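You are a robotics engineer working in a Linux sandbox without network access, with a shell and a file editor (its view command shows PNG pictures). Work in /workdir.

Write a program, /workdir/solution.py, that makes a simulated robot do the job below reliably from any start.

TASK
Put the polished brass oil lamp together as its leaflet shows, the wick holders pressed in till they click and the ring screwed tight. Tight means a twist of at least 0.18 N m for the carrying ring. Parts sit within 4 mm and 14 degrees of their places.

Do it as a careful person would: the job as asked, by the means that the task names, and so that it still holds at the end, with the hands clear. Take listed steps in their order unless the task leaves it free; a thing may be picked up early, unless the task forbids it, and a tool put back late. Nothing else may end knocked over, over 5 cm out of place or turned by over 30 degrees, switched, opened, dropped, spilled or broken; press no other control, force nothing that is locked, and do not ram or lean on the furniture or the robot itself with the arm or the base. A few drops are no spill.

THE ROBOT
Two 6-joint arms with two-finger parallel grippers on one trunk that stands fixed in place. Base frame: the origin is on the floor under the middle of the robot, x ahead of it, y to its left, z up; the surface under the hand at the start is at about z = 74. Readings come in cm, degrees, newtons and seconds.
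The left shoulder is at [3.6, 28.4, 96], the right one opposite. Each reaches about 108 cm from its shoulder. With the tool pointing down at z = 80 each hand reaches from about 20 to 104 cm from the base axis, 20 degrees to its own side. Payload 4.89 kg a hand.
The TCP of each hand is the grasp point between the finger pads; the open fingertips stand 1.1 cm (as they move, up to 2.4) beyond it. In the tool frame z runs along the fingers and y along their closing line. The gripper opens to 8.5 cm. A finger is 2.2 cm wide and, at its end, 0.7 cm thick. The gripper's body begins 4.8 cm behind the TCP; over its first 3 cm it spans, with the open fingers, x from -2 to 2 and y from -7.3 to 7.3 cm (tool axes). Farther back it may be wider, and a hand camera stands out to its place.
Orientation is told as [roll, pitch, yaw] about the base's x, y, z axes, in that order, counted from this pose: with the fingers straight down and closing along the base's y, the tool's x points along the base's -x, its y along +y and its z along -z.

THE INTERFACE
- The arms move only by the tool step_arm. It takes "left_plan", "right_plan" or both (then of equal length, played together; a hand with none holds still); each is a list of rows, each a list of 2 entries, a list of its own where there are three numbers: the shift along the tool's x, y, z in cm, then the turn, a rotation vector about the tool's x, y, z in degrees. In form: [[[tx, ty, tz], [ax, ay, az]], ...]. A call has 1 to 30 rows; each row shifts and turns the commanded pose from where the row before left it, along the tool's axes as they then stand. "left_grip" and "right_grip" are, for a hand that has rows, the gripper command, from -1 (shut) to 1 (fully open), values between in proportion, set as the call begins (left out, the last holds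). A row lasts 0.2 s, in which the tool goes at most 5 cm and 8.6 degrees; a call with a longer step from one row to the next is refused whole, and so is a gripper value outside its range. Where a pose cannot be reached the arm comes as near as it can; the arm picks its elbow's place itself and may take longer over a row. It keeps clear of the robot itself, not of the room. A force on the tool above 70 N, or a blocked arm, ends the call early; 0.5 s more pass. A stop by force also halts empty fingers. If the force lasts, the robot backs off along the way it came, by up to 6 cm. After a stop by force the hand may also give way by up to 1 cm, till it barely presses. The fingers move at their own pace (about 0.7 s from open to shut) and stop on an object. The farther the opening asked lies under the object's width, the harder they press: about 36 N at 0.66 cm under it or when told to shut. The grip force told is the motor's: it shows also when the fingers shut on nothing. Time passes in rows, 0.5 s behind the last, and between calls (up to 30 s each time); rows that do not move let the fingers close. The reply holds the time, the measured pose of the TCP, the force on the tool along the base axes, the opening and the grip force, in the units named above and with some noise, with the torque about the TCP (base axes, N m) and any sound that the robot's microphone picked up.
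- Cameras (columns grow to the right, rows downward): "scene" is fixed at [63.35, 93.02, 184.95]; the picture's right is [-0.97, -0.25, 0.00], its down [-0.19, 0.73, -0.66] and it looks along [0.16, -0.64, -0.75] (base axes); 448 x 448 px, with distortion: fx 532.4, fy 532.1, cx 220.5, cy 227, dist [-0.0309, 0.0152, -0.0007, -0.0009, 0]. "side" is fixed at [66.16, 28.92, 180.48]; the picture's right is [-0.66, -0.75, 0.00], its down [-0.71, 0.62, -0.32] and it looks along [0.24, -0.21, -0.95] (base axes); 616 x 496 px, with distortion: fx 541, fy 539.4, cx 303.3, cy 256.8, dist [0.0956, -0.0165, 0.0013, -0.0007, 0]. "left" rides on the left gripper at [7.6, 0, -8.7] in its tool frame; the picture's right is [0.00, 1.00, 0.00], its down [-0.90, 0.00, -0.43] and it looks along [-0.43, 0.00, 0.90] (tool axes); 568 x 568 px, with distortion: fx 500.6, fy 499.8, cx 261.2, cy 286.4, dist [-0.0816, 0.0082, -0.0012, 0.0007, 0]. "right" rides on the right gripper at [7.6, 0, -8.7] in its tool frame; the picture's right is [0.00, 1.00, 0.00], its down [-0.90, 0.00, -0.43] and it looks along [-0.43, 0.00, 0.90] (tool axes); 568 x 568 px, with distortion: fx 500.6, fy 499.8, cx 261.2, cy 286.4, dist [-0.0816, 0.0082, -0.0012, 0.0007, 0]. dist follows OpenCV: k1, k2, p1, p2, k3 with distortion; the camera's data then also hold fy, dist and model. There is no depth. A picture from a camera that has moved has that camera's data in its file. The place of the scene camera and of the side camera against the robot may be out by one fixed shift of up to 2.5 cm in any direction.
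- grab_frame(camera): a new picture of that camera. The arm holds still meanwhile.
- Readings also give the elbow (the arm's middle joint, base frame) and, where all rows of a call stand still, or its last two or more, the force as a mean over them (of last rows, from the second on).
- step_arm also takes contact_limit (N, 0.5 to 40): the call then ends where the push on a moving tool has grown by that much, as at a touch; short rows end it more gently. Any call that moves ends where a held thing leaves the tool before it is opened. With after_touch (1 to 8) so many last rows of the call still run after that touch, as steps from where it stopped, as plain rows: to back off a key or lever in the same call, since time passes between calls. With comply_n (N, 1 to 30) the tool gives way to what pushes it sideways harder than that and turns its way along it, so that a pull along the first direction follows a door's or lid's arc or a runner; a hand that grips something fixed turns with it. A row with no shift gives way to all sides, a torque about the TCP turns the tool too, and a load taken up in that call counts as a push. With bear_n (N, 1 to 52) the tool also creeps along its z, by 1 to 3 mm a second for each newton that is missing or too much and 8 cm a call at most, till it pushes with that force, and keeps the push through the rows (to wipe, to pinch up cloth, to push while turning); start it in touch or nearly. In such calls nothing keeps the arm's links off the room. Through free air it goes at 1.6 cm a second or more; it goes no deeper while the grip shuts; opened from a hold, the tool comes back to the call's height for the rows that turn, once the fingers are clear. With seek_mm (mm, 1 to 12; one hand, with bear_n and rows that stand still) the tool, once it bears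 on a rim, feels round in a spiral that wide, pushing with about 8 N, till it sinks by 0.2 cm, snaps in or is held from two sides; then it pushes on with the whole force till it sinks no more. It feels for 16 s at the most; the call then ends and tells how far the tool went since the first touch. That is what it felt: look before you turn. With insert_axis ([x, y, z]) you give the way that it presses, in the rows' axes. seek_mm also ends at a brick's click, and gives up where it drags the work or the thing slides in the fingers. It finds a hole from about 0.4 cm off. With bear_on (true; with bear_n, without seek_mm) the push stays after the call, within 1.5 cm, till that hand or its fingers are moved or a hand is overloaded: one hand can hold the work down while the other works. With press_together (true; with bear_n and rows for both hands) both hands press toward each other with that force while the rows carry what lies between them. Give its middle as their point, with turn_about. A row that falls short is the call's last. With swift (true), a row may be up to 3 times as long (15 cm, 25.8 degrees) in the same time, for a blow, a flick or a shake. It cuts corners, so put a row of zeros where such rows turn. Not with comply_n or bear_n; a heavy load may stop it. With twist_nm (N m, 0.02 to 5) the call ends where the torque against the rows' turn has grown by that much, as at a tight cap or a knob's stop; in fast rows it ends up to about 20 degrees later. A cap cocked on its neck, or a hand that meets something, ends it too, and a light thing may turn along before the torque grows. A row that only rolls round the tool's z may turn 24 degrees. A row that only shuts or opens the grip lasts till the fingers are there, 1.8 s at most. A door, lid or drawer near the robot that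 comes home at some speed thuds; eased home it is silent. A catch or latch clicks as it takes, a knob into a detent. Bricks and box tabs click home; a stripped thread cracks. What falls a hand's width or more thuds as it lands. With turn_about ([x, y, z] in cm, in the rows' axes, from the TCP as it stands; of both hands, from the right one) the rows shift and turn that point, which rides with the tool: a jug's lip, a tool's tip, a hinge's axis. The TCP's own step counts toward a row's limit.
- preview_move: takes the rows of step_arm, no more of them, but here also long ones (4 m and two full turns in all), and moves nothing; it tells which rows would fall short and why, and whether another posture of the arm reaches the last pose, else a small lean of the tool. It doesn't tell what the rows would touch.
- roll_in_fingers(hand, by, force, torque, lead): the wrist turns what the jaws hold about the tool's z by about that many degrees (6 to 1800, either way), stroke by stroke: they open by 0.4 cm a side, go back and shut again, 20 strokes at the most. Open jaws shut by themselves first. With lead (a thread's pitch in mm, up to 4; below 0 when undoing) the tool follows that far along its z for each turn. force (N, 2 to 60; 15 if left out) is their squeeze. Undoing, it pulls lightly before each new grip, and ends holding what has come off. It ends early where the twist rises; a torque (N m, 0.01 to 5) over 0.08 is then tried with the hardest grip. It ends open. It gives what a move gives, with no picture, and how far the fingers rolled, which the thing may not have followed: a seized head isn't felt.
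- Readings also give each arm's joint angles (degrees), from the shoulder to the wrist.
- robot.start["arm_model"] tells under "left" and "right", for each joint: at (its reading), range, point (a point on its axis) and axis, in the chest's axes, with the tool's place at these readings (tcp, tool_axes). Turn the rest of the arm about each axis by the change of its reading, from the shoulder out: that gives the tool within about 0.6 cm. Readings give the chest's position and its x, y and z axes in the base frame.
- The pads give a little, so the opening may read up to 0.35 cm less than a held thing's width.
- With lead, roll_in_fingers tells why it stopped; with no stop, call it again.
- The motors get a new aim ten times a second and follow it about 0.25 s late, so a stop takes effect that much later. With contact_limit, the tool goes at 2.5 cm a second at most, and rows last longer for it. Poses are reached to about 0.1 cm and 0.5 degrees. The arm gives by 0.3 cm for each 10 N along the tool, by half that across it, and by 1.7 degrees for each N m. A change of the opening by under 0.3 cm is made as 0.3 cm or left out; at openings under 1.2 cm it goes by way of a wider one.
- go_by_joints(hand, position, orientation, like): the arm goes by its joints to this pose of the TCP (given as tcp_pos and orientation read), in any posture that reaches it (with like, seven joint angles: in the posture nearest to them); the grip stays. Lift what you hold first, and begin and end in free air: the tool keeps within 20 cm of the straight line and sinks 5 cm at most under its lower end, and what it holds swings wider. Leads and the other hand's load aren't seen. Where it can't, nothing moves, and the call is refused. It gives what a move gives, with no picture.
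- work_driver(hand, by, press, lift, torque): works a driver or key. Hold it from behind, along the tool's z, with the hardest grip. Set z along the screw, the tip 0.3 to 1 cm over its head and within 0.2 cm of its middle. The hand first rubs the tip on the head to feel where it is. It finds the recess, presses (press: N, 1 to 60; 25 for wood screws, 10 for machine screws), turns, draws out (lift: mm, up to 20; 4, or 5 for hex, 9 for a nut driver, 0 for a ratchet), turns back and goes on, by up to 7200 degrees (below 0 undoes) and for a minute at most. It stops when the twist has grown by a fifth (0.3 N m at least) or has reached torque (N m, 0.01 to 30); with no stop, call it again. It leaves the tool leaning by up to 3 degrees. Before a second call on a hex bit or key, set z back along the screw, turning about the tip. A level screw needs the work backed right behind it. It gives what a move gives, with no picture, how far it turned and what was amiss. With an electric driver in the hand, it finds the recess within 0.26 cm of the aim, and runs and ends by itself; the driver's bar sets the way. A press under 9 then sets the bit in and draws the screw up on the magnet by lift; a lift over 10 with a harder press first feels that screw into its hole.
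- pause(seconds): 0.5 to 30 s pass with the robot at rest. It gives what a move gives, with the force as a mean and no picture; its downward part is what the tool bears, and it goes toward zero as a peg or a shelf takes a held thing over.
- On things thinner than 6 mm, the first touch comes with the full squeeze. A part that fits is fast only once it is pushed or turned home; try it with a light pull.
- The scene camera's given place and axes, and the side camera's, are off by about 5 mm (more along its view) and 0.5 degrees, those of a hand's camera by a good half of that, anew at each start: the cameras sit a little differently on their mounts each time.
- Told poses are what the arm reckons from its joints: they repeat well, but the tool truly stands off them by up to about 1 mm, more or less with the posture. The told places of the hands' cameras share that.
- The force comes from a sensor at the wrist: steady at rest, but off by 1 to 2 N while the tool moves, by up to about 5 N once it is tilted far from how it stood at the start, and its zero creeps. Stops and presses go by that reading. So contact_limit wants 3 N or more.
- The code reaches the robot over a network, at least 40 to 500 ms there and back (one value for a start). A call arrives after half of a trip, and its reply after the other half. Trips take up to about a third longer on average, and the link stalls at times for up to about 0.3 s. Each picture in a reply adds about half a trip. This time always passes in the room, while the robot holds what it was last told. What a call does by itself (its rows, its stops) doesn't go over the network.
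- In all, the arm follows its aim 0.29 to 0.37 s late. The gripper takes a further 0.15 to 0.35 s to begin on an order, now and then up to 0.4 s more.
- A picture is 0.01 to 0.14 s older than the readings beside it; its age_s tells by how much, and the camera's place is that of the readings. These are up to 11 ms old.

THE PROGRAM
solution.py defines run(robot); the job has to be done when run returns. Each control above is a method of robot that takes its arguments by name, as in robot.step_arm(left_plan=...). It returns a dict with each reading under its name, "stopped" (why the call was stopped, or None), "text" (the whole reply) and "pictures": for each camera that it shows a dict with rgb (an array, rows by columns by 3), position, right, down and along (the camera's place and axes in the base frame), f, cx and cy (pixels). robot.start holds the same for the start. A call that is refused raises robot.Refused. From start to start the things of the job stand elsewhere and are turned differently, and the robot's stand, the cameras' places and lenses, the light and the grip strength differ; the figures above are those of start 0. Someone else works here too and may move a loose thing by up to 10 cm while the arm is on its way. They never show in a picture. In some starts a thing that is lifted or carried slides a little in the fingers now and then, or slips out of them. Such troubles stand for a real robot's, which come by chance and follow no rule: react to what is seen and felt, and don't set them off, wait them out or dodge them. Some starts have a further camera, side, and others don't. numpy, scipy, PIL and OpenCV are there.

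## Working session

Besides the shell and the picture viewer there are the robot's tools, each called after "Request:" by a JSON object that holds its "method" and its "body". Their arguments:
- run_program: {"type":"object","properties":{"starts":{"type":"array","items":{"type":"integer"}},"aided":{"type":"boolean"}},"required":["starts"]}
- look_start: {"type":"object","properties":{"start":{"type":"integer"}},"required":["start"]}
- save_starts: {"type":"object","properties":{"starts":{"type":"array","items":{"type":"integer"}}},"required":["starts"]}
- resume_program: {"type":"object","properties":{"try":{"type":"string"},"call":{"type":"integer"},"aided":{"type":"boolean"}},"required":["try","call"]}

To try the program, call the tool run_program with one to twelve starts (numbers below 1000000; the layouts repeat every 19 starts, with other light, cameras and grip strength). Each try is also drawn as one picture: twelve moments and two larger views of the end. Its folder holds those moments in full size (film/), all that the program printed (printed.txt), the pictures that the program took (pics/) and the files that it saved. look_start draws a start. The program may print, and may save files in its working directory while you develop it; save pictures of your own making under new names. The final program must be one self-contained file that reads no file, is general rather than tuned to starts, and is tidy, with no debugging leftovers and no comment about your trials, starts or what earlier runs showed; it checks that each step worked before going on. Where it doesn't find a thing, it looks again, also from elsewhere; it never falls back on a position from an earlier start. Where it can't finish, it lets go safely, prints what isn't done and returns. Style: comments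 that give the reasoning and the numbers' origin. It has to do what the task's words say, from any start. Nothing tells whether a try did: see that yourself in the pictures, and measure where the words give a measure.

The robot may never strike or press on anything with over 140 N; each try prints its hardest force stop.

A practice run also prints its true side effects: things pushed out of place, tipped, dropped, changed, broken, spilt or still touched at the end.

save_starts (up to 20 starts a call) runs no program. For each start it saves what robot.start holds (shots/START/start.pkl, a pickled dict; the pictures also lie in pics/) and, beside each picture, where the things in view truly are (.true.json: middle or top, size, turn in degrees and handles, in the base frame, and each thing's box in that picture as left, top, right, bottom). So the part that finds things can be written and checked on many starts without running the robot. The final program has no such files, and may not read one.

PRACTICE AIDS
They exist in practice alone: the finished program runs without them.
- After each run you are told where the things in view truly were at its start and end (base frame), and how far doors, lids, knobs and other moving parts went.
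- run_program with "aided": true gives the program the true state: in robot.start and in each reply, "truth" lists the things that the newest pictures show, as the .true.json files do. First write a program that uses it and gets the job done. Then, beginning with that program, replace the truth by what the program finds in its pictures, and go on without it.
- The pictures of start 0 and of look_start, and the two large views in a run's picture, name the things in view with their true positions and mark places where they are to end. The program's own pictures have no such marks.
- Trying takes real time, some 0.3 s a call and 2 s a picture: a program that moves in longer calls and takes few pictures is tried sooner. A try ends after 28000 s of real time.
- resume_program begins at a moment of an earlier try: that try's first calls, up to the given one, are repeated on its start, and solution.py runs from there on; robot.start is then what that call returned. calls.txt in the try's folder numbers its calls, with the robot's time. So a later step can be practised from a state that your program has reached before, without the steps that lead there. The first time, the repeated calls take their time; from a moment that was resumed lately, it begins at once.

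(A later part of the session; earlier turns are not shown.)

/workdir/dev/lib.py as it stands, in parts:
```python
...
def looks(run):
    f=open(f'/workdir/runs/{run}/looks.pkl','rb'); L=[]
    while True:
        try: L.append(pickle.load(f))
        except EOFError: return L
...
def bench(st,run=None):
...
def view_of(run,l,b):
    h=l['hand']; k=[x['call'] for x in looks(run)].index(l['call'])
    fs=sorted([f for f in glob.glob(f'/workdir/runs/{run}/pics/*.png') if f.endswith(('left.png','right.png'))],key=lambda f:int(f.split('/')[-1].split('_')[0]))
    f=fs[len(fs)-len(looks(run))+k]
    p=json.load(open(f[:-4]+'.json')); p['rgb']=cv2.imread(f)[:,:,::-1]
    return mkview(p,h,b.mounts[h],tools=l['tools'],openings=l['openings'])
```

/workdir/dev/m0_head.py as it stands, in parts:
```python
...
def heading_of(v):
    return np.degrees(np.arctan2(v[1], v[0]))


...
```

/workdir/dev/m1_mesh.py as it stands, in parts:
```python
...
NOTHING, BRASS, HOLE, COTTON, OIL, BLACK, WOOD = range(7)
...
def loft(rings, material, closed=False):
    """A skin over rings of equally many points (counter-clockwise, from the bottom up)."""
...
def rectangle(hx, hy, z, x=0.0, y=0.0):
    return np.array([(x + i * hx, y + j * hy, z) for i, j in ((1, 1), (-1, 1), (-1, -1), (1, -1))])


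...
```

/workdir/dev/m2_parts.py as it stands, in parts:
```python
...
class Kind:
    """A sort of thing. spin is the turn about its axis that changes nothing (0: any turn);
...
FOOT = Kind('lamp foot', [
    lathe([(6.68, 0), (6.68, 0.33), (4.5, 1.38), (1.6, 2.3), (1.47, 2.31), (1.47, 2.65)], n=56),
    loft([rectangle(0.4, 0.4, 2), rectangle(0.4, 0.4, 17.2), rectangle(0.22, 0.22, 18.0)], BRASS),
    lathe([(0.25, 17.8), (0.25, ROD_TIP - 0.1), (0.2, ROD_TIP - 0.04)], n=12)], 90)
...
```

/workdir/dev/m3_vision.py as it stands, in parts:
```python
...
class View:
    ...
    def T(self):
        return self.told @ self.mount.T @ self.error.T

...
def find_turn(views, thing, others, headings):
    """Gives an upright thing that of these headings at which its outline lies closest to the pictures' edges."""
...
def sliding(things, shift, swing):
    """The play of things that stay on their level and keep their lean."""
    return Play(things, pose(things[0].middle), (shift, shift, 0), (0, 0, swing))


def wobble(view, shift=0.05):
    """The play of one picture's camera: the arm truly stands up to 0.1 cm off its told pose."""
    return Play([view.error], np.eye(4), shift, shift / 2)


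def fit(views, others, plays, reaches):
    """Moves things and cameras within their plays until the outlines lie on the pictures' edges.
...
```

```bash
cd /workdir/dev; cat > t_rod2.py <<'E'
from lib import *
import sys
def foot_kind(w,z1=17.2,w2=.22):
    return Kind('lamp foot', [FOOT.pieces[0],loft([rectangle(w, w, 2), rectangle(w, w, z1), rectangle(w2, w2, 18.0)], BRASS),FOOT.pieces[2]], 90)
kinds=[foot_kind(w) for w in (.40,.39,.38,.37)]
for run in sys.argv[1:]:
    L=looks(run); S=[x for x in L if not x['things']]
    b=bench([x for x in L if x['things']][0]); views=[view_of(run,x,b) for x in S]
    foot=b.lamp[0]; T0=foot.T; row=[]
    fit(views,b.things,[wobble(v) for v in views]+[sliding([t],1,10) for t in b.things if t.kind.mesh.radius>4],(3,2))
    T0=foot.T
    for k in kinds:
        foot.kind=k; foot.T=T0
        find_turn(views,foot,b.things,range(75,106,5)); a=heading_of(foot.T[:3,0])-90
        fit(views,b.things,[sliding([foot],1,10)],(4,2,2))
        row.append('%3d > %4.1f'%(round(a),heading_of(foot.T[:3,0])-90))
    print(run,'%4.1f'%(heading_of(T0[:3,0])-90),' | '.join(row),flush=True)
E
python3 t_rod2.py 040_start{194,195,199,200,202,203,205,206} 036_start{173,175,177,181} 037_start{182,184,188,191}
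```

```text
040_start194  4.3   5 >  4.5 |   0 >  0.9 |   0 > -0.1 |   0 > -1.3
040_start195 -0.9   0 > -0.6 |   0 > -0.7 |   0 > -0.6 |   0 > -0.7
040_start199  1.1   0 > -0.0 |   0 >  1.1 |   0 >  1.3 |   0 >  0.7
040_start200  5.6   5 >  5.6 |   5 >  4.9 |   5 >  3.8 |   5 >  2.4
040_start202  2.6   5 >  3.3 |   5 >  3.3 |   5 >  3.5 |   0 >  1.9
040_start203  4.7   5 >  4.5 |   5 >  4.0 |   0 >  2.1 |   0 >  1.3
040_start205  4.8   5 >  4.5 |   0 >  1.2 |   0 >  1.1 |   0 >  1.1
040_start206  1.2   0 >  1.0 |   0 > -0.0 |   0 > -0.1 |   0 > -0.2
036_start173  3.2   5 >  3.6 |   0 >  0.9 |   0 > -0.0 |   0 > -1.2
036_start175  3.3   5 >  3.6 |   0 >  0.8 |   0 > -0.4 |  -5 > -3.0
036_start177 -1.2   0 > -0.6 |   0 >  0.6 |   0 >  1.3 |   0 >  1.3
036_start181  4.9   5 >  5.0 |   5 >  4.1 |   5 >  2.7 |  -5 > -2.0
037_start182  3.7   5 >  3.9 |   0 >  0.8 |   0 > -0.2 |   0 > -0.9
037_start184  4.5   5 >  4.6 |   5 >  4.1 |   0 >  1.6 |   0 >  0.8
037_start188 -1.0   0 > -0.7 |   0 >  0.5 |   0 >  0.9 |   0 >  0.4
037_start191  2.7   0 >  1.0 |   5 >  3.6 |   0 >  2.2 |   0 >  1.1
```

```bash
cd /workdir/dev; ls; wc -l m*.py; grep -n "rectangle(0.4" m*.py
```

```text
base0.py
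dbg.py
e1.py
e2.py
e3.py
e4.py
e5.py
e6.py
ed.py
final.sh
geomfit.py
grid.py
kin0.py
lib.py
lint.py
m0_head.py
m1_mesh.py
m2_parts.py
m3_vision.py
m4_robot.py
m5_find.py
m6_arms.py
m7_plan.py
m8_bench.py
m9_job.py
mk.sh
mkcar.py
mklay.py
mkt.sh
mont.py
show.sh
t1.py
t_140.py
t_140b.py
t_140c.py
t_140d.py
t_161.py
t_161b.py
t_any.py
t_arm.py
t_arm2.py
t_cam.py
t_col.py
t_col2.py
t_detect.py
t_far.py
t_flat.py
t_fontfit.py
t_geo.py
t_goal.py
t_held.py
t_leaf.py
t_mc.py
t_odd.py
t_over.py
t_plan.py
t_rake.py
t_rake2.py
t_risk.py
t_rod.py
t_rod2.py
t_see.py
t_shade.py
t_slide.py
t_stat.py
t_stat2.py
t_sw.py
t_take.py
t_updown.py
t_way.py
t_yaw.py
    86 m0_head.py
    89 m1_mesh.py
   111 m2_parts.py
   332 m3_vision.py
   176 m4_robot.py
   230 m5_find.py
   203 m6_arms.py
   232 m7_plan.py
   351 m8_bench.py
   518 m9_job.py
    11 mkcar.py
    26 mklay.py
    17 mont.py
  2382 total
m2_parts.py:52:    loft([rectangle(0.4, 0.4, 2), rectangle(0.4, 0.4, 17.2), rectangle(0.22, 0.22, 18.0)], BRASS),
m2_parts.py:64:    lathe([(1.2, 0), (1.2, 1.4)]), box(7.2, 0.28, 0.04, 0.96), patch(rectangle(0.45, 0.45, 1.41), HOLE),
m2_parts.py:72:    patch(circle(2.19, 3.61, n=32), OIL), patch(circle(0.9, 3.62), BRASS), patch(rectangle(0.44, 0.44, 3.63), HOLE),
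```

```bash
cd /workdir/dev; cat m7*.py
```

```text
# ------------------------------------------------------------------ choosing grasps

class Place:
    """Somewhere to put a part: its pose on the host (None: in the base frame), the turn about the
    upright after which it fits again (0: any), and how deep it goes into or onto the host."""

    def __init__(self, host, local, spin, depth=0.0, screwed=False, tipped=False):
        self.host, self.local, self.spin, self.depth, self.screwed = host, local, spin, depth, screwed
        self.tipped = tipped                   # the part won't stay as it is put down
        self.cost = 0.0                        # of the carries that are left from here on

    def suits(self, grip, T, held):
        """Whether a part that rests at T may be brought here in this grip."""
        if self.screwed:
            # The wrist's last joint does the screwing, so the tool has to be in line with the thread.
            bite = fingertip(grip.width) - apply(held, grip.point)[2]
            return grip.cost == 0 and held[2, 2] < -0.999 and norm(held[:2, 3]) < 0.15 and bite > 0.8
        lean = angle_between((self.pose() @ inverse(held))[:3, 2], -Z)
        return lean < 100 and not (grip.rough and abs(self.pose()[2, 2] - T[2, 2]) > 0.05)

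    def pose(self, angle=0):
        local = turned(self.local, turn(Z, angle), self.local[:3, 3])
        return self.host.T @ local if self.host else local


class Transfer:
    """One carry: the hand, its grip, the part's pose in the tool's axes, the opening on the way
    in and out, and the place with the part's turn on it."""

    def __init__(self, cost, hand, grip, held, opening, place, angle):
        self.cost, self.hand, self.grip, self.held, self.opening = cost, hand, grip, held, opening
        self.place, self.angle = place, angle

    def is_like(self, hand, held):
        return hand == self.hand and abs(angle_between(held[:3, 2], Z) - angle_between(self.held[:3, 2], Z)) < 6


RISE = 5.0          # a hand comes straight down from this far over its grasp, and leaves that way


def strain(hand, T):
    """How awkward a pose is for the arm: it grows near the joints' limits; infinite out of reach."""
    q = joints_for(hand, T)
    if q is None:
        return np.inf
    margin = np.minimum(q - JOINT_LOW, JOINT_HIGH - q)
    return (np.maximum(1 - margin / 20, 0) ** 2).sum() + abs(q[5]) / 500 + abs(q[4] - 90) / 400


def grasps(kind, T, table):
    """Ways to take a part that rests at T: (cost, grip, tool poses that are all alike to the part).
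    The fingers close along a line that is level, or nearly so on a part that leans on something."""
    upright = abs(T[2, 2]) > 0.999
    ways = []
    for grip in kind.grips:
        around = [turn(Z, angle) @ X for angle in range(0, 180, 15 if abs(T[2, 2]) > 0.7 else 180)]
        lines = [side * T[:3, :3] @ line for line in grip.lines or around for side in (1, -1)]
        lines = [line for line in lines if abs(line[2]) < (0.25 if grip.rough else 0.5)]
        point, tip = apply(T, grip.point), fingertip(grip.width)
        corners = np.array([(x, y, tip) for x in (-1.1, 1.1) for y in (-grip.width / 2, grip.width / 2)])
        # Where on the pad the contact may lie: across it, and how far behind its tip.
        across, bite = (a.ravel() for a in np.meshgrid(np.linspace(-0.9, 0.9, 19), np.arange(0.2, 2.7, 0.04)))
        contacts = np.c_[across, 0 * across, tip - bite]
        costs = grip.cost + 0.3 / np.minimum(bite, 1.1 - np.abs(across)) + 0.1 * bite + 0.05 * np.abs(across)
        for alike in [lines] if upright and lines else [[line] for line in lines]:
            bank = 0 if upright or grip.rough else np.degrees(np.arcsin(alike[0][2]))
            for lean in range(-64, 65, 4):
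                axes = [tool_axes(heading_of(line) - 90, lean, bank) for line in alike]
                pads = point + (corners - contacts[:, None]) @ axes[0].T
                fits = (apply(inverse(T), pads)[..., 2].min(1) >= grip.floor) & (pads[..., 2].min(1) >= table + 0.07)
                # Beside the best hold, some at the pads' rims for tight corners and a deep one for far places.
                for n in {np.where(some, costs, np.inf).argmin() for some in (
                        fits, *[fits & part for part in (bite < 0.5, bite > 2.5, across < -0.75, across > 0.75)])
                        if some.any()}:
                    tools = [pose(point - R @ contacts[n], R) for R in axes]
                    ways.append((costs[n] + abs(lean) / 150 + abs(bank) / 40, grip, tools))
    return sorted(ways, key=lambda way: way[0])


def easiest(hand, tools, rise, width, opening, rooms):
    """Of these tool poses the one that suits the arm and leaves good room, shut and on the
    way up with the fingers open: its cost (infinite if there is none) and its number."""
    choice = (np.inf, 0)
    for cost, n in sorted((strain(hand, tool), n) for n, tool in enumerate(tools)):
        if cost >= choice[0]:
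            break
        spare = rooms[-1].spare(hand, tools[n], width)
        for room in rooms:
            spare = min(spare, room.column(hand, tools[n], rise, opening)) if spare >= 0 else spare
        if spare >= 0:
            choice = min(choice, (cost + 0.6 * max(0.6 - spare, 0) + strain(hand, shifted(tools[n], rise * Z)) / 2, n))
    return choice


def easiest_take(hand, grip, tools, rooms):
    """Cost, tool pose and opening for one of these like grasps, as wide open as there is room; or None."""
    for slack in (2.2, 1.2, 0.7):
        opening = min(grip.width + slack, FULL_OPEN)
        cost, n = easiest(hand, tools, RISE, grip.width, opening, rooms)
        if cost < np.inf:
            return cost + 0.6 / slack, tools[n], opening
    return None


def is_handy(kind, T, room):
    """Whether there is a fair choice of firm grasps for a part at T."""
    rooms = (Room(room.table, apply(T, kind.mesh.skin)), room)
    takes = (easiest_take(hand, grip, tools, rooms)
             for _, grip, tools in grasps(kind, T, room.table) if not grip.rough for hand in HANDS)
    return len(list(itertools.islice(filter(None, takes), 8))) == 8


def best_transfer(kind, T, places, room, failed=(), enough=0.6):
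    """An easy single carry of a part from T to one of the places, or None. The room holds
    everything but the part. Grasps like those of failed carries count as harder."""
    rooms = (Room(room.table, apply(T, kind.mesh.skin)), room)
    best = None
    for cost, grip, tools in grasps(kind, T, room.table):
        if best and cost + enough + min(place.cost for place in places) >= best.cost:
            break
        suited = [place for place in places if place.suits(grip, T, inverse(tools[0]) @ T)]
        for hand in HANDS if suited else ():
            take = easiest_take(hand, grip, tools, rooms)
            if not take:
                continue
            taking, tool, opening = take
            held = inverse(tool) @ T
            taking += cost + 0.7 * sum(other.is_like(hand, held) for other in failed)
            for place in suited:
                if not best or taking + place.cost < best.cost:
                    angles = range(0, 360, place.spin or 15)
                    putting, n = easiest(hand, [place.pose(angle) @ inverse(held) for angle in angles],
                                         place.depth + 1.5, grip.width, opening, (room,))
                    if taking + putting + place.cost < (best.cost if best else np.inf):
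                        best = Transfer(taking + putting + place.cost, hand, grip, held, opening, place, angles[n])
    return best


def free_spots(room, radius, near, count=3):
    """Clear spots on the table where both hands work well, the roomiest and nearest first."""
    spots = np.array([(x, y, room.table) for x in range(68, 88, 2) for y in range(-34, 46, 2)], float)
    clear = cKDTree(room.points[:, :2]).query(spots[:, :2])[0] - radius
    merit = np.minimum(clear, 9) - 0.06 * norm(spots - near) - 0.08 * np.abs(spots[:, 1]) - 0.05 * spots[:, 0]
    chosen = []
    for n in np.argsort(-merit):
        if clear[n] > 2.5 and len(chosen) < count and all(norm(spots[n] - spot) > 12 for spot in chosen):
            chosen.append(spots[n])
    return chosen


def stands_at(spot, kind):
    """The places in which a part can be left on this spot of the table."""
    for rest in kind.rests:
        spin = kind.spin if abs(rest[2, 2]) > 0.999 else 360
        for heading in range(0, spin or 1, 30):
            yield Place(None, pose(spot, turn(Z, heading)) @ rest, spin)


def drawn_back(tool):
    """The tool moved back on its level by 10 cm, which takes its fingers from under the widest part."""
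    return shifted(tool, -10 * unit(tool[:3, 2] * (1, 1, 0)))


def best_overturn(thing, room, failed):
    """The carry that rights a part which lies upside down, or None. Over the table a hand can turn it
    by some 120 degrees only. It is then stood on edge, leaning on the fingers, and sinks as they draw back."""
    kind = thing.kind
    for spot, lean in itertools.product(free_spots(room, kind.mesh.radius, thing.middle), (60, 70)):
        edges = [Place(None, shifted(kind.resting(lean, spin), spot), 0, tipped=True) for spin in range(0, 360, 90)]
        plan = best_transfer(kind, thing.T, edges, room, failed)
        if plan:
            tool = plan.place.pose(plan.angle) @ inverse(plan.held)
            if all(room.spare(plan.hand, blend(tool, drawn_back(tool), n / 4), plan.opening) >= 0 for n in range(5)):
                return plan
    return None


def best_rake(kind, T, room, middle):
    """A hand and the two ends of a stroke by which its shut fingers, just over the table, sweep a
    part that no grasp can take toward the open and the table's middle (an x); or None."""
    skin, centre = apply(T, kind.mesh.skin), apply(T, kind.mesh.middle)
    own, plan = Room(room.table, skin), cKDTree(room.points[:, :2])

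    def merit(shift):
        """The room around the part and on the robot's side of it, less its distance from the middle."""
        corridor = (centre + shift - np.outer((0, 0, 4, 8), X))[:, :2]
        return np.minimum(plan.query(corridor)[0], 8).mean() - 0.3 * max(abs((centre + shift)[0] - middle) - 8, 0)

    gap = min(room.tree.query(skin)[0].min(), 0.6) - 0.15
    shifts = [turn(Z, heading) @ X * length for heading in range(0, 360, 30) for length in (8, 5, 3)]
    shifts = [s for s in shifts if merit(s) > merit(0)
              and all(room.tree.query(skin + n / 4 * s)[0].min() > gap for n in range(1, 5))]
    tip = np.array([(x, y, fingertip(0)) for x in (-1.1, 1.1) for y in (-0.75, 0.75)])
    for shift, lean in itertools.product(sorted(shifts, key=merit, reverse=True), (0, 15, 30, 45, 60, 70)):
        way = unit(shift)
        off_line = np.abs((skin - centre) @ np.cross(Z, way))
        rear = centre + way * ((skin - centre) @ way)[off_line < 0.75].min()
        for heading, roll, hand in itertools.product(range(0, 360 if lean else 1, 15), range(0, 360, 30), HANDS):
            R = tool_axes(heading, lean) @ turn(Z, roll)
            # The fingers' edges push; their slanted backs would ride up on the part.
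            if abs(R[:, 1] @ way) > 0.3:
                continue
            at_rear = pose(vec(*(rear - R @ tip.mean(0))[:2], room.table + 0.15 - (tip @ R[2]).min()), R)
            last = shifted(at_rear, shift - way)
            if room.spare(hand, last, 0) < 0:
                continue
            firsts = (shifted(at_rear, -back * way) for back in (1.5, 2.2, 3, 4))
            first = next((F for F in firsts if own.column(None, F, RISE, 0) >= 0), None)
            if first is not None and all(room.spare(hand, blend(first, last, n / 6), 0) >= 0 for n in range(6)) \
                    and all(room.column(hand, end, RISE, 0) >= 0 for end in (first, last)):
                return hand, first, last
    return None


def detour(thing, goals, room, failed, count):
    """The first carry of a route to the goals on which the part is put down and taken anew
    so many times, or None."""
    kind = thing.kind
    for spot in free_spots(room, kind.mesh.radius, thing.middle):
        targets = goals
        for _ in range(count):
            stands = list(stands_at(spot, kind))
            for stand in stands:
                onward = targets and best_transfer(kind, stand.pose(), targets, room, enough=1.1)
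                stand.cost = onward.cost if onward else np.inf
            targets = sorted((stand for stand in stands if stand.cost < np.inf), key=lambda stand: stand.cost)[:8]
        transfer = targets and best_transfer(kind, thing.T, targets, room, failed)
        if transfer:
            return transfer
    return None
```

```bash
cd /workdir/dev; cat m9_job.py
```

```text
# ------------------------------------------------------------------ the job

TIGHT = 0.26        # N m: well over the 0.18 asked, and under the 0.4 or so that turns the foot on the table
ORDER = (*STACK, WICK, SHADE)


class Job(Bench):
    """Takes the parts and fits them to the lamp."""

    def goals(self, kind):
        """Where the next part of this kind is to go. The far sockets come first, for a hand
        reaches them over the near ones."""
        places = self.free_places(kind, self.lamp)
        return [max(places, key=lambda place: place.pose()[0, 3])] if kind is WICK else places

    def shadowed(self):
        """A part that the lamp will have put out of reach when its turn comes, with a carry to a
        better spot; or None."""
        built = {kind: Thing(kind, self.lamp[0].T @ pose((0, 0, SEAT[kind]))) for kind in STACK}
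        for thing in self.loose():
            earlier = [kind for kind in STACK if ORDER.index(kind) < ORDER.index(thing.kind)]
            room = self.room([thing] + [t for t in self.things if t.kind in earlier],
                             [apply(built[kind].T, kind.mesh.skin) for kind in earlier])
            if earlier and not thing.place and not is_handy(thing.kind, thing.T, room):
                goals = sockets(built[FONT]) if thing.kind is WICK else [on_rod(self.lamp[0], thing.kind)]
                plan = detour(thing, goals, self.room([thing]), (), 1)
                if plan:
                    return thing, plan
        return None

    def make_ready(self):
        """Moves such parts out while only the foot stands in the way."""
        for _ in range(5):
            move = self.shadowed()
            if not move:
                break
            with contextlib.suppress(Trouble):
                self.carry(*move)

    def choose(self, kind, goals, failed):
        """The part of this kind that has the shortest route to a goal, and its first carry; or None."""
        rooms = {thing: self.room([thing]) for thing in self.loose() if thing.kind is kind}
        direct = [(thing, best_transfer(kind, thing.T, goals, room, failed)) for thing, room in rooms.items()]
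        direct += [(t, best_overturn(t, room, failed)) for t, room in rooms.items() if t.T[2, 2] < -0.9]
        best = min((pair for pair in direct if pair[1]), key=lambda pair: pair[1].cost, default=None)
        # Over a cost of 4 the arm is near its limits, and it pays to put the part down on the way.
        for count in () if best and best[1].cost < 4 else (1,) if best else (1, 2):
            for thing, room in rooms.items():
                plan = detour(thing, goals, room, failed, count)
                if plan and (not best or plan.cost < best[1].cost + 0.5):
                    return thing, plan
        return best

    def unblock(self, things):
        """A part that hems one of these in, and its carry to a clear spot; or None."""
        for thing, other in itertools.product(things, self.loose()):
            gap = norm(thing.middle - other.middle) - thing.kind.mesh.radius - other.kind.mesh.radius
            if other is not thing and not other.place and gap < 3:
                room = self.room([other])
                spots = free_spots(room, other.kind.mesh.radius, other.middle)
                stands = [stand for spot in spots for stand in stands_at(spot, other.kind)]
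                plan = stands and best_transfer(other.kind, other.T, stands, room)
                if plan:
                    return other, plan
        return None

    def mount(self, kind):
        """Gets one part of this kind onto the lamp, with new tries after any trouble."""
        failed = []
        for _ in range(16):
            try:
                if self.advance(kind, failed):
                    return
            except Trouble as trouble:
                print(f'{kind.name}: {trouble}')
        raise Lost(f'the {kind.name} would not go on')

    def advance(self, kind, failed):
        """Does what is next for a part of this kind: a carry, or making it fast. Tells whether it is done."""
        for hand in HANDS:
            self.empty(hand)
        if not any(t.kind is kind for t in self.loose()):
            self.search([kind])
        things = [t for t in self.loose() if t.kind is kind]
        if not things:
            raise Lost(f'the {kind.name} is nowhere to be seen')
        for thing in things:
            if thing.place and thing.place.host in self.lamp:
                return self.finish(thing)
        move = self.choose(kind, self.goals(kind), failed) or self.unblock(things)
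        if not move:
            self.rake(things[0])
        elif not self.carry(*move):
            failed.append(move[1])
        return False

    def rake(self, thing):
        """Sweeps a part out of a tight corner or from afar with the fingertips. It has to be sought anew."""
        arms, stroke = self.arms, best_rake(thing.kind, thing.T, self.room([thing]), self.middle())
        try:
            if not stroke:
                raise Trouble('no hand can get at it')
            hand, first, last = stroke
            print('  RAKE', hand, thing.middle, first[:3, 3], last[:3, 3], first[:3, 2])
            self.move(hand, shifted(first, RISE * Z), 0, RISE)
            # A shade lies only 0.2 high, so the fingertips feel for the table and skim it.
            arms.follow(hand, [shifted(first, -0.4 * Z)], step=0.2, contact_limit=4)
            high = arms.tool(hand)[2, 3] - first[2, 3]
            if high < 0.2:
                arms.follow(hand, [shifted(last, (high + 0.05) * Z)], step=0.3, contact_limit=8)
                thing.T = shifted(thing.T, (arms.tool(hand) - first)[:3, 3])
            arms.rise(hand, RISE)
        finally:
            self.lose(thing)

    def finish(self, thing):
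        """Presses a wick holder home or screws the ring tight, and makes sure by sight that
        the part sits in its place."""
        fast, views = True, []
        hand = min(HANDS, key=lambda h: norm(self.arms.tool(h)[:3, 3] - thing.middle))
        try:
            if thing.kind is WICK:
                self.find_lamp([self.look(hand)])
                self.press(thing)
            elif thing.kind is RING:
                self.screw(thing)
        except Trouble as trouble:
            print(f'{thing.kind.name}: {trouble}')
            fast = False
        hand = min(HANDS, key=lambda h: norm(self.arms.tool(h)[:3, 3] - thing.middle))
        for heading in (None, -60, 60, 0):
            view = self.look(hand) if heading is None else self.glance(thing.middle, heading, 30)
            if view:
                views.append(view)
                self.find_lamp(views, far=len(views) > 2)
                if self.is_seated(thing, view):
                    self.lamp += [thing] if fast else []
                    return fast
        print(f'{thing.kind.name}: it is not seen in its place')
        self.lose(thing)
        return False

    def inspect(self):
        """Looks the finished lamp over. The ring locks the stack, but a wick holder or a shade
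        could have been knocked off since. Gives the kinds of those that are gone."""
        views = list(filter(None, [self.glance(self.lamp[0].middle + 4 * Z, heading, 35) for heading in (-35, 35)]))
        self.find_lamp(views, far=len(views) > 1)
        gone = []
        for part in self.lamp[1 + len(STACK):]:
            share, count = support(views, part, self.things)
            print('  inspect', part.kind.name, round(share, 2), count)
            if share < 0.25 and count >= 20:
                print(f'{part.kind.name}: it has left its place')
                self.lamp.remove(part)
                self.lose(part)
                gone.append(part.kind)
        return gone

    def carry(self, thing, plan):
        """Takes a part and puts it in its next place. Tells whether that went as planned. If not,
        a part that is still held goes back, and one that is lost is sought."""
        origin = thing.place or Place(None, thing.T, 360)
        try:
            self.take(thing, plan)
            self.bring_in(thing, plan)
            self.put(thing, plan)
            return True
        except Trouble as trouble:
            print(f'{thing.kind.name}: {trouble}')
        finally:
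            if thing.hand:
                # Fingers that have just lost a part are still closing.
                self.arms.grip(plan.hand, 0)
                with contextlib.suppress(Trouble):
                    if self.holds(plan):
                        self.put(thing, Transfer(0, plan.hand, plan.grip, thing.T, plan.opening, origin, 0))
                self.empty(plan.hand)
        self.search([thing.kind])
        return False

    def empty(self, hand):
        """Gives up the part that a hand had. If it is still there, it is lowered until something bears it."""
        arms, thing = self.arms, self.held(hand)
        if thing:
            if arms.grip(hand, 0) > 0.07:
                tool = arms.tool(hand)
                arms.follow(hand, [shifted(tool, (self.table - tool[2, 3]) * Z)], step=0.5, contact_limit=5)
            self.lose(thing)
            arms.grip(hand, min(arms.opening(hand) + 1.5, FULL_OPEN))
            arms.rise(hand, 3)

    def withdraw(self, hand):
        self.empty(hand)
        if not self.park(hand):
            self.move(hand, PARK[hand])

    # -------------------------------------------------------------- taking

    def holds(self, plan):
        # Closed on nothing, the opening reads 0; a part that slid may be held where it is slimmer.
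        return self.arms.opening(plan.hand) > min(0.35 * plan.grip.width, 0.5)

    def pad_axes(self, thing, grip):
        """Axes at a held part's grip: across the part, along the closing line and along the part."""
        across = unit(np.cross(Y, thing.T[:3, 2]) + 1e-3 * X)
        return pose(apply(thing.T, grip.point), np.c_[across, Y, np.cross(across, Y)])

    def in_hand_play(self, thing, grip):
        """The pads fix a part along their closing line; it can slide between them and swing about that line."""
        spin = 0 if not thing.kind.spin else 2.0 if thing.kind in (BRACKET, FONT) else 0.7
        return Play([thing], self.pad_axes(thing, grip), (0.12, 0.04, 0.12), (0.7, 2.5, spin))

    def find_in_hand(self, thing, grip, views):
        """Allows for a slide in the fingers. Tells whether there was one."""
        before, (share, count) = thing.T, support(views, thing, self.things)
        down, matches = -views[0].tools[thing.hand][2, :3] * (1, 0, 1), []
        # A part may also swivel where it is held by a bulge, or slide on down until its top catches.
        # A match that far off needs more proof, and so does a short outline, which may fit by chance.
        slide, swivel = ((1.2, 0, 1.2), (0, 30, 0), 21), ((0.4, 0, 0.4), (24, 24, 0), 9)
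        for drop, (shift, swing, steps), proof in ((0, slide, 0.1), (0, swivel, 0.25), (1.8, slide, 0.25),
                                                   (3.6, slide, 0.25)):
            thing.T, needed = shifted(before, drop * down), share + proof + 12 / max(count, 40)
            wide = Play([thing], self.pad_axes(thing, grip), shift, swing)
            if needed < 1 and (sweep(views, self.things, wide, steps) > 0.05 or drop):
                fit(views, self.things, [self.in_hand_play(thing, grip)], (5, 3, 2))
                new_share, new_count = support(views, thing, self.things)
                if new_share > needed and new_count > 0.5 * count:
                    matches.append((new_share ** 2 * new_count, thing.T))
                    print('  swept', drop, (thing.T - before)[:3, 3], rotvec(thing.T[:3, :3] @ before[:3, :3].T), round(share, 2), count, round(new_share, 2), new_count)
        thing.T = max(matches, key=lambda match: match[0])[1] if matches else before
        if not matches and share < 0.25 and count >= 20:
            raise Trouble('it is not seen in the fingers')
        return bool(matches)

    def take(self, thing, plan):
        """Looks at the part from close by, grips it and lifts it."""
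        arms, hand, grip = self.arms, plan.hand, plan.grip
        self.move(hand, shifted(thing.T @ inverse(plan.held), RISE * Z), plan.opening, RISE)
        view, before = self.look(hand), thing.middle
        swing = 3 if thing.kind.spin or thing.T[2, 2] < 0.9 else 0
        fit([view], self.things, [sliding([thing], 0.3, swing), wobble(view)], (10, 5, 3, 2))
        print('  seen', thing.kind.name, thing.middle - before, np.round(support([view], thing, self.things), 2))
        if support([view], thing, self.things)[0] < 0.65 or norm(thing.middle - before) > 0.7:
            self.lose(thing)
            raise Trouble('it is not where it was')
        if self.notice(view):
            raise Trouble('something was moved near it')
        tool = thing.T @ inverse(plan.held)
        stopped = arms.follow(hand, [shifted(tool, (RISE - 1) * Z), shifted(tool, 0.8 * Z)], step=1.5, contact_limit=6)
        if not stopped:
            arms.settle(hand, shifted(tool, 0.8 * Z), 0.08)
            arms.follow(hand, [tool], step=0.2, contact_limit=5)
        print('  down', stopped, (arms.tool(hand) - tool)[:3, 3])
        reached = norm((arms.tool(hand) - tool)[:3, 3]) < 0.25
        allowed = 0.55 * grip.width if grip.rough or grip.width < 0.7 else 0.4
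        if not reached or abs(arms.grip(hand, 0) - grip.width) > allowed:
            arms.grip(hand, plan.opening)
            arms.rise(hand, RISE)
            if not thing.place:
                self.lose(thing)
            raise Trouble('the fingers missed it' if reached else 'the fingers met something')
        held = inverse(arms.tool(hand)) @ thing.T
        thing.T, thing.hand, thing.place = shifted(held, -apply(held, grip.point)[1] * Y), hand, None
        arms.rise(hand, RISE, 1.2)
        view = self.look(hand)
        fit([view], self.things, [self.in_hand_play(thing, grip)], (6, 3, 2))
        self.find_in_hand(thing, grip, [view])
        print('  held', arms.opening(hand), apply(inverse(held) @ thing.T, grip.point) - grip.point, rotvec((inverse(held) @ thing.T)[:3, :3]), support([view], thing, self.things))

    def bring_in(self, thing, plan):
        """Carries a part low toward the table's middle before it is lifted high and turned. What falls
        from 20 cm can bounce and roll 10 cm and more, over the edge or out of reach."""
        hand, now = plan.hand, self.arms.tool(plan.hand)
        inward = np.clip(now[0, 3], self.middle() - 5, self.middle() + 7) - now[0, 3]
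        if plan.place.host and abs(inward) > 3:
            room, load = self.room_for(hand), apply(thing.T, thing.kind.mesh.skin[::3])
            for aside in (0, 5, -5, 10, -10, 15, -15):
                T = shifted(now, vec(inward, aside, 0))
                if strain(hand, T) < 1 and all(room.spare(hand, blend(now, T, n / 6), plan.grip.width, load) > n / 4
                                               for n in range(1, 7)):
                    self.arms.go(hand, [T], step=2.5)
                    break

    # -------------------------------------------------------------- putting

    def seat(self, thing, plan, height=0.0):
        """The tool's pose with the held part so high over its place."""
        return shifted(plan.place.pose(plan.angle), height * Z) @ inverse(thing.T)

    def host_plays(self, place):
        if place.host in self.lamp:
            # The foot is loose; bracket and font can also turn a little on the square rod.
            return [Play(self.lamp, self.lamp[0].T, (0.15, 0.15, 0.04), (0.1, 0.1, 1.5))] + [
                sliding([part], 0.03, 2) for part in self.lamp[1:] if part is place.host]
        return [Play([place.host], pose(place.pose()[:3, 3]), (0.15, 0.15, 0.04), (0, 0, 0.2))] if place.host else []

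    def line_up(self, thing, plan, height):
        """Brings the held part over its place, at this height over its seat, by both hands' cameras."""
        arms, hand, place = self.arms, plan.hand, plan.place
        for _ in range(5):
            before = self.seat(thing, plan, height)
            if norm((arms.tool(hand) - before)[:3, 3]) > 1.5:
                above = next((up for up in (3, 2, 1) if strain(hand, shifted(before, up * Z)) < 1), 0.2)
                self.move(hand, shifted(before, above * Z), down=height + above)
            # It may have slid on the way, and hang lower than is known.
            if arms.follow(hand, [before], step=0.5, contact_limit=6) and self.holds(plan):
                arms.rise(hand, 0.8)
            side = place.host and self.watch(place.pose()[:3, 3] + (height + 0.2) * Z, hand, height)
            views = [self.look(hand)] + ([side] if side else [])
            if not self.holds(plan):
                raise Trouble('it slipped out of the fingers')
            plays = [self.in_hand_play(thing, plan.grip)] + [wobble(view, 0.15) for view in views[1:]]
            fit(views, self.things, plays + self.host_plays(place), (8, 4, 2, 2))
            slid = self.find_in_hand(thing, plan.grip, views)
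            if place.host in self.lamp:
                if self.find_lamp(views):
                    continue
                if self.agreement(views)[0] < 0.35:
                    self.seek_lamp()
                    continue
            goal = self.seat(thing, plan, height)
            print('  lined', (goal - before)[:3, 3], rotvec(goal[:3, :3] @ before[:3, :3].T), [p.used.round(1) for p in plays], [np.round(support([v], t, self.things), 2) for v in views for t in (thing, place.host) if t])
            if self.room().spare(hand, self.seat(thing, plan), plan.grip.width) < -0.45:
                raise Trouble('it slid too far in the fingers')
            if not slid and norm((goal - before)[:3, 3]) < 0.3:
                return
        raise Trouble('it would not line up')

    def lower(self, thing, plan):
        """Lowers the lined-up part until it meets something. Tells whether it has reached its seat."""
        arms, hand, place = self.arms, plan.hand, plan.place
        seat = self.seat(thing, plan)
        # A wick holder stops 0.2 short of its click, the ring at its thread.
        near_enough = 1.0 if not place.host else THREAD + 0.17 if place.screwed else 0.45

        def height():
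            return arms.tool(hand)[2, 3] - seat[2, 3]

        def stuck():
            return self.holds(plan) and height() > near_enough

        def sink(line, push):
            # Slowly onto the rod's tip and over its taper (2 cm), faster along it, slowly onto the seat.
            for left, step in ([(place.depth - 2.6, 0.15), (0.7, 0.5)] if place.depth > 3.5 else []) + [(-0.4, 0.1)]:
                if left < height() and arms.follow(hand, [shifted(line, left * Z)], step=step, contact_limit=push):
                    break
            print('  lowered', (arms.tool(hand) - seat)[:3, 3], arms.load(hand))

        def work_down():
            """Pushes on more firmly for as long as that gains way: a chamfer may lead it in, or it rubs on the rod."""
            before = np.inf
            while stuck() and height() < before - 0.15:
                before = height()
                if norm(arms.load(hand)[:2]) > 1.5:
                    arms.relieve(hand, arms.load(hand) * (1, 1, 0))
                sink(shifted(arms.tool(hand), -height() * Z), 11)

        arms.settle(hand, shifted(seat, (place.depth + 0.6) * Z))
        arms.tare(hand)
        sink(seat, 6)
        work_down()
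        if stuck() and height() > place.depth - 0.35:
            # It stands on the rim. At 7 N the feeling drags less than the 10 N that would shift the foot.
            arms.hold_still(hand, bear_n=7, seek_mm=4, insert_axis=(-arms.tool(hand)[2, :3]).tolist())
            print('  felt', (arms.tool(hand) - seat)[:3, 3])
            if height() < place.depth - 0.35:
                work_down()
        if not self.holds(plan):
            raise Trouble('it slipped out of the fingers')
        return height() < near_enough

    def put(self, thing, plan):
        """Takes the held part to its place, works it in and lets go."""
        arms, hand, place, kind = self.arms, plan.hand, plan.place, thing.kind
        height, angle = place.depth + 0.6, plan.angle
        # A square hole has 7 degrees of play each way. If it catches, it is tried a little turned.
        for more in (0, 0, 8, -8) if kind in (BRACKET, FONT) else (0, 0, 0):
            plan.angle = angle + more
            self.line_up(thing, plan, height)
            if self.lower(thing, plan):
                break
            arms.rise(hand, (self.seat(thing, plan, height) - arms.tool(hand))[2, 3], 0.7)
        else:
            if kind is BRACKET and place.host:
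                self.seek_lamp()
            raise Trouble('it would not go in')
        if place.screwed:
            self.stroke(hand)
            plan.angle = heading_of((inverse(place.pose()) @ arms.tool(hand) @ thing.T)[:3, 0])
        thing.T, thing.hand, thing.place = place.pose(plan.angle), None, place if place.host else None
        arms.grip(hand, plan.opening)
        if place.tipped:
            self.lose(thing)
            arms.follow(hand, [drawn_back(arms.tool(hand))], step=0.4, contact_limit=8)
        arms.rise(hand, 1.5 if kind in (WICK, RING) and place.host else max(place.depth + 1.5, 3), 2)

    # -------------------------------------------------------------- making fast

    def straddle(self, thing):
        """A hand and a pose near its present one in which the fingers bear on a wick holder's shoulder with the
        wick between them: level, by their lower edges, or upright, by their tips. Slanted, they would slide off."""
        room, tip = self.room([thing]), fingertip(0.5)
        ways = [(lean, (1.1, 0, tip - 0.9)) for lean in (90, 84, 78)] + [(lean, (0, 0, tip)) for lean in (0, 10, -10)]
        for hand in sorted(HANDS, key=lambda h: norm(self.arms.tool(h)[:3, 3] - thing.middle)):
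            now = self.arms.tool(hand)
            tools = [pose(apply(thing.T, WICK_SHOULDER * Z), tool_axes(heading, lean)) @ pose(-vec(*contact))
                     for lean, contact in ways for heading in heading_of(now[:3, 1]) + np.arange(0, 360, 15)]
            for tool in sorted(tools, key=lambda T: strain(hand, T) + norm(rotvec(now[:3, :3].T @ T[:3, :3])) / 40):
                if room.column(hand, shifted(tool, -0.3 * Z), 2, 2.4) >= 0:
                    return hand, tool
        raise Trouble('there is no room to press it')

    def press(self, thing):
        """Pushes a wick holder down in its socket until it clicks. That may take 45 N, and a grip slips on
        the polished brass at about 22. The fingers are shut, or the sloping shoulder would wedge them apart.
        The push grows by steps and is kept free of side loads, for the foot is loose."""
        arms, (hand, tool) = self.arms, self.straddle(thing)
        # Before the click it stands 0.2 higher.
        self.move(hand, shifted(tool, 0.9 * Z), 2.4)
        arms.go(hand, [shifted(tool, 0.35 * Z)], step=0.3)
        arms.tare(hand)
        arms.heard = ''
        arms.grip(hand, 0)
        for _ in range(16):
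            load = arms.load(hand)
            print('  press', (arms.tool(hand) - tool)[:3, 3], load, arms.opening(hand), arms.heard)
            # One that bears more than any click takes is home already.
            home = arms.heard or load[2] > 50
            if home or arms.tool(hand)[2, 3] < tool[2, 3] - 0.8:
                break
            arms.relieve(hand, vec(load[0], load[1], -6))
        # The push is let off only so far that no step can turn into a pull.
        for _ in range(8):
            load = arms.load(hand)
            if load[2] > 7:
                arms.relieve(hand, vec(load[0], load[1], min(0.5 * load[2], 12)))
                print('  eased', (arms.tool(hand) - tool)[:3, 3], arms.load(hand))
        arms.grip(hand, 2.4)
        arms.rise(hand, 2.5)
        if not home:
            raise Trouble('it did not click')

    def stroke(self, hand):
        """Turns the held ring on under a light push until the last joint reads -100 degrees, which leaves it
        60 for the tightening. Tells whether the twist rose. That stop comes 0.3 s late, hence the slow rows."""
        way = min(self.arms.joints(hand)[5] + 100, 225)
        count = int(np.ceil(way / 7.5))
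        return way > 3 and self.arms.rows(hand, [[[0, 0, 0], [0, 0, way / count]]] * count, twist_nm=0.1, bear_n=3)

    def tighten(self, hand):
        """Turns the ring on by steps of 3 degrees, with each of which its twist grows by about 0.03 N m. That is
        read at once, for it fades at rest, and over three steps, for a reading scatters by 0.03."""
        arms, twists = self.arms, [0, 0]
        for n in range(18):
            arms.rows(hand, [[[0, 0, 0], [0, 0, 1.5]]] * 2)
            twists.append(arms.reply[hand + '_moment'][2])
            twist = np.mean(twists[-3:])
            print('  twist', twists[-1], arms.joints(hand)[5], arms.opening(hand), arms.heard)
            if twist > TIGHT or (n > 4 and twist < 0.07):
                break
        # A twist that grows no more turns the whole lamp.
        return twist > TIGHT - 0.05

    def screw(self, thing):
        """Screws the ring down in half turns, after each of which the fingers find it as before. They pinch
        its hoop by the faces, like a key's bow; held by its rim it would twist out of them."""
        arms, wide = self.arms, 5.6                    # the hoop is 4.1 across
        # At this height the pads cover the hoop's top and end over its neck.
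        point = apply(thing.place.pose(), 4.7 * Z)
        tools = [pose(point, tool_axes(heading_of(thing.T[:3, 0]) + half, 0)) for half in (0, 180)]
        ways = itertools.product(HANDS, tools)
        hand, tool = min(ways, key=lambda way: strain(*way) + norm(arms.tool(way[0])[:3, 3] - point) / 20)
        self.withdraw(OTHER[hand])
        self.move(hand, tool, wide)
        try:
            for _ in range(24):
                if not 0.3 < arms.grip(hand, 0) < 1.1:
                    raise Trouble('the fingers missed its hoop')
                stopped = self.stroke(hand)
                print('  turn', stopped and stopped[:60], round(arms.tool(hand)[2, 3] - point[2], 2), arms.force(hand), arms.reply[hand + '_moment'], arms.joints(hand)[5], arms.opening(hand))
                if stopped and self.tighten(hand):
                    return
                if arms.joints(hand)[5] < -90:
                    load = arms.force(hand)
                    arms.grip(hand, wide)
                    # A side load shows that the tool's axis lies off the rod's, by half of what the arm gave.
                    load = (load - arms.force(hand)) * (1, 1, 0)
                    shift = 0.007 * load * (norm(load) > 2.5) + (point - arms.tool(hand)[:3, 3]) * Z
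                    back = [[[0, 0, 0], [0, 0, -22.5]]] * 8
                    arms.rows(hand, [[(shift @ arms.tool(hand)[:3, :3]).tolist(), [0, 0, 0]], *back])
            raise Trouble('it would not get tight')
        finally:
            arms.grip(hand, wide)


def run(robot):
    job = Job(robot)
    steps = [*STACK, WICK, WICK, WICK, WICK, SHADE, SHADE]
    try:
        job.survey()
        job.make_ready()
        for _ in range(3):
            while steps:
                job.mount(steps[0])
                steps.pop(0)
            steps = job.inspect()
            if not steps:
                break
        else:
            raise Lost('parts keep leaving their places')
    except Exception as trouble:               # whatever it was, the hands still have to let go and leave
        print('  ', __import__('traceback').format_exc())
        print(f'Stopped: {trouble}. Not done: {", ".join(kind.name for kind in steps) or "the last look-over"}.')
    for hand in HANDS:
        try:
            job.withdraw(hand)
        except Trouble as trouble:
            print(f'The {hand} hand is not parked: {trouble}')
```

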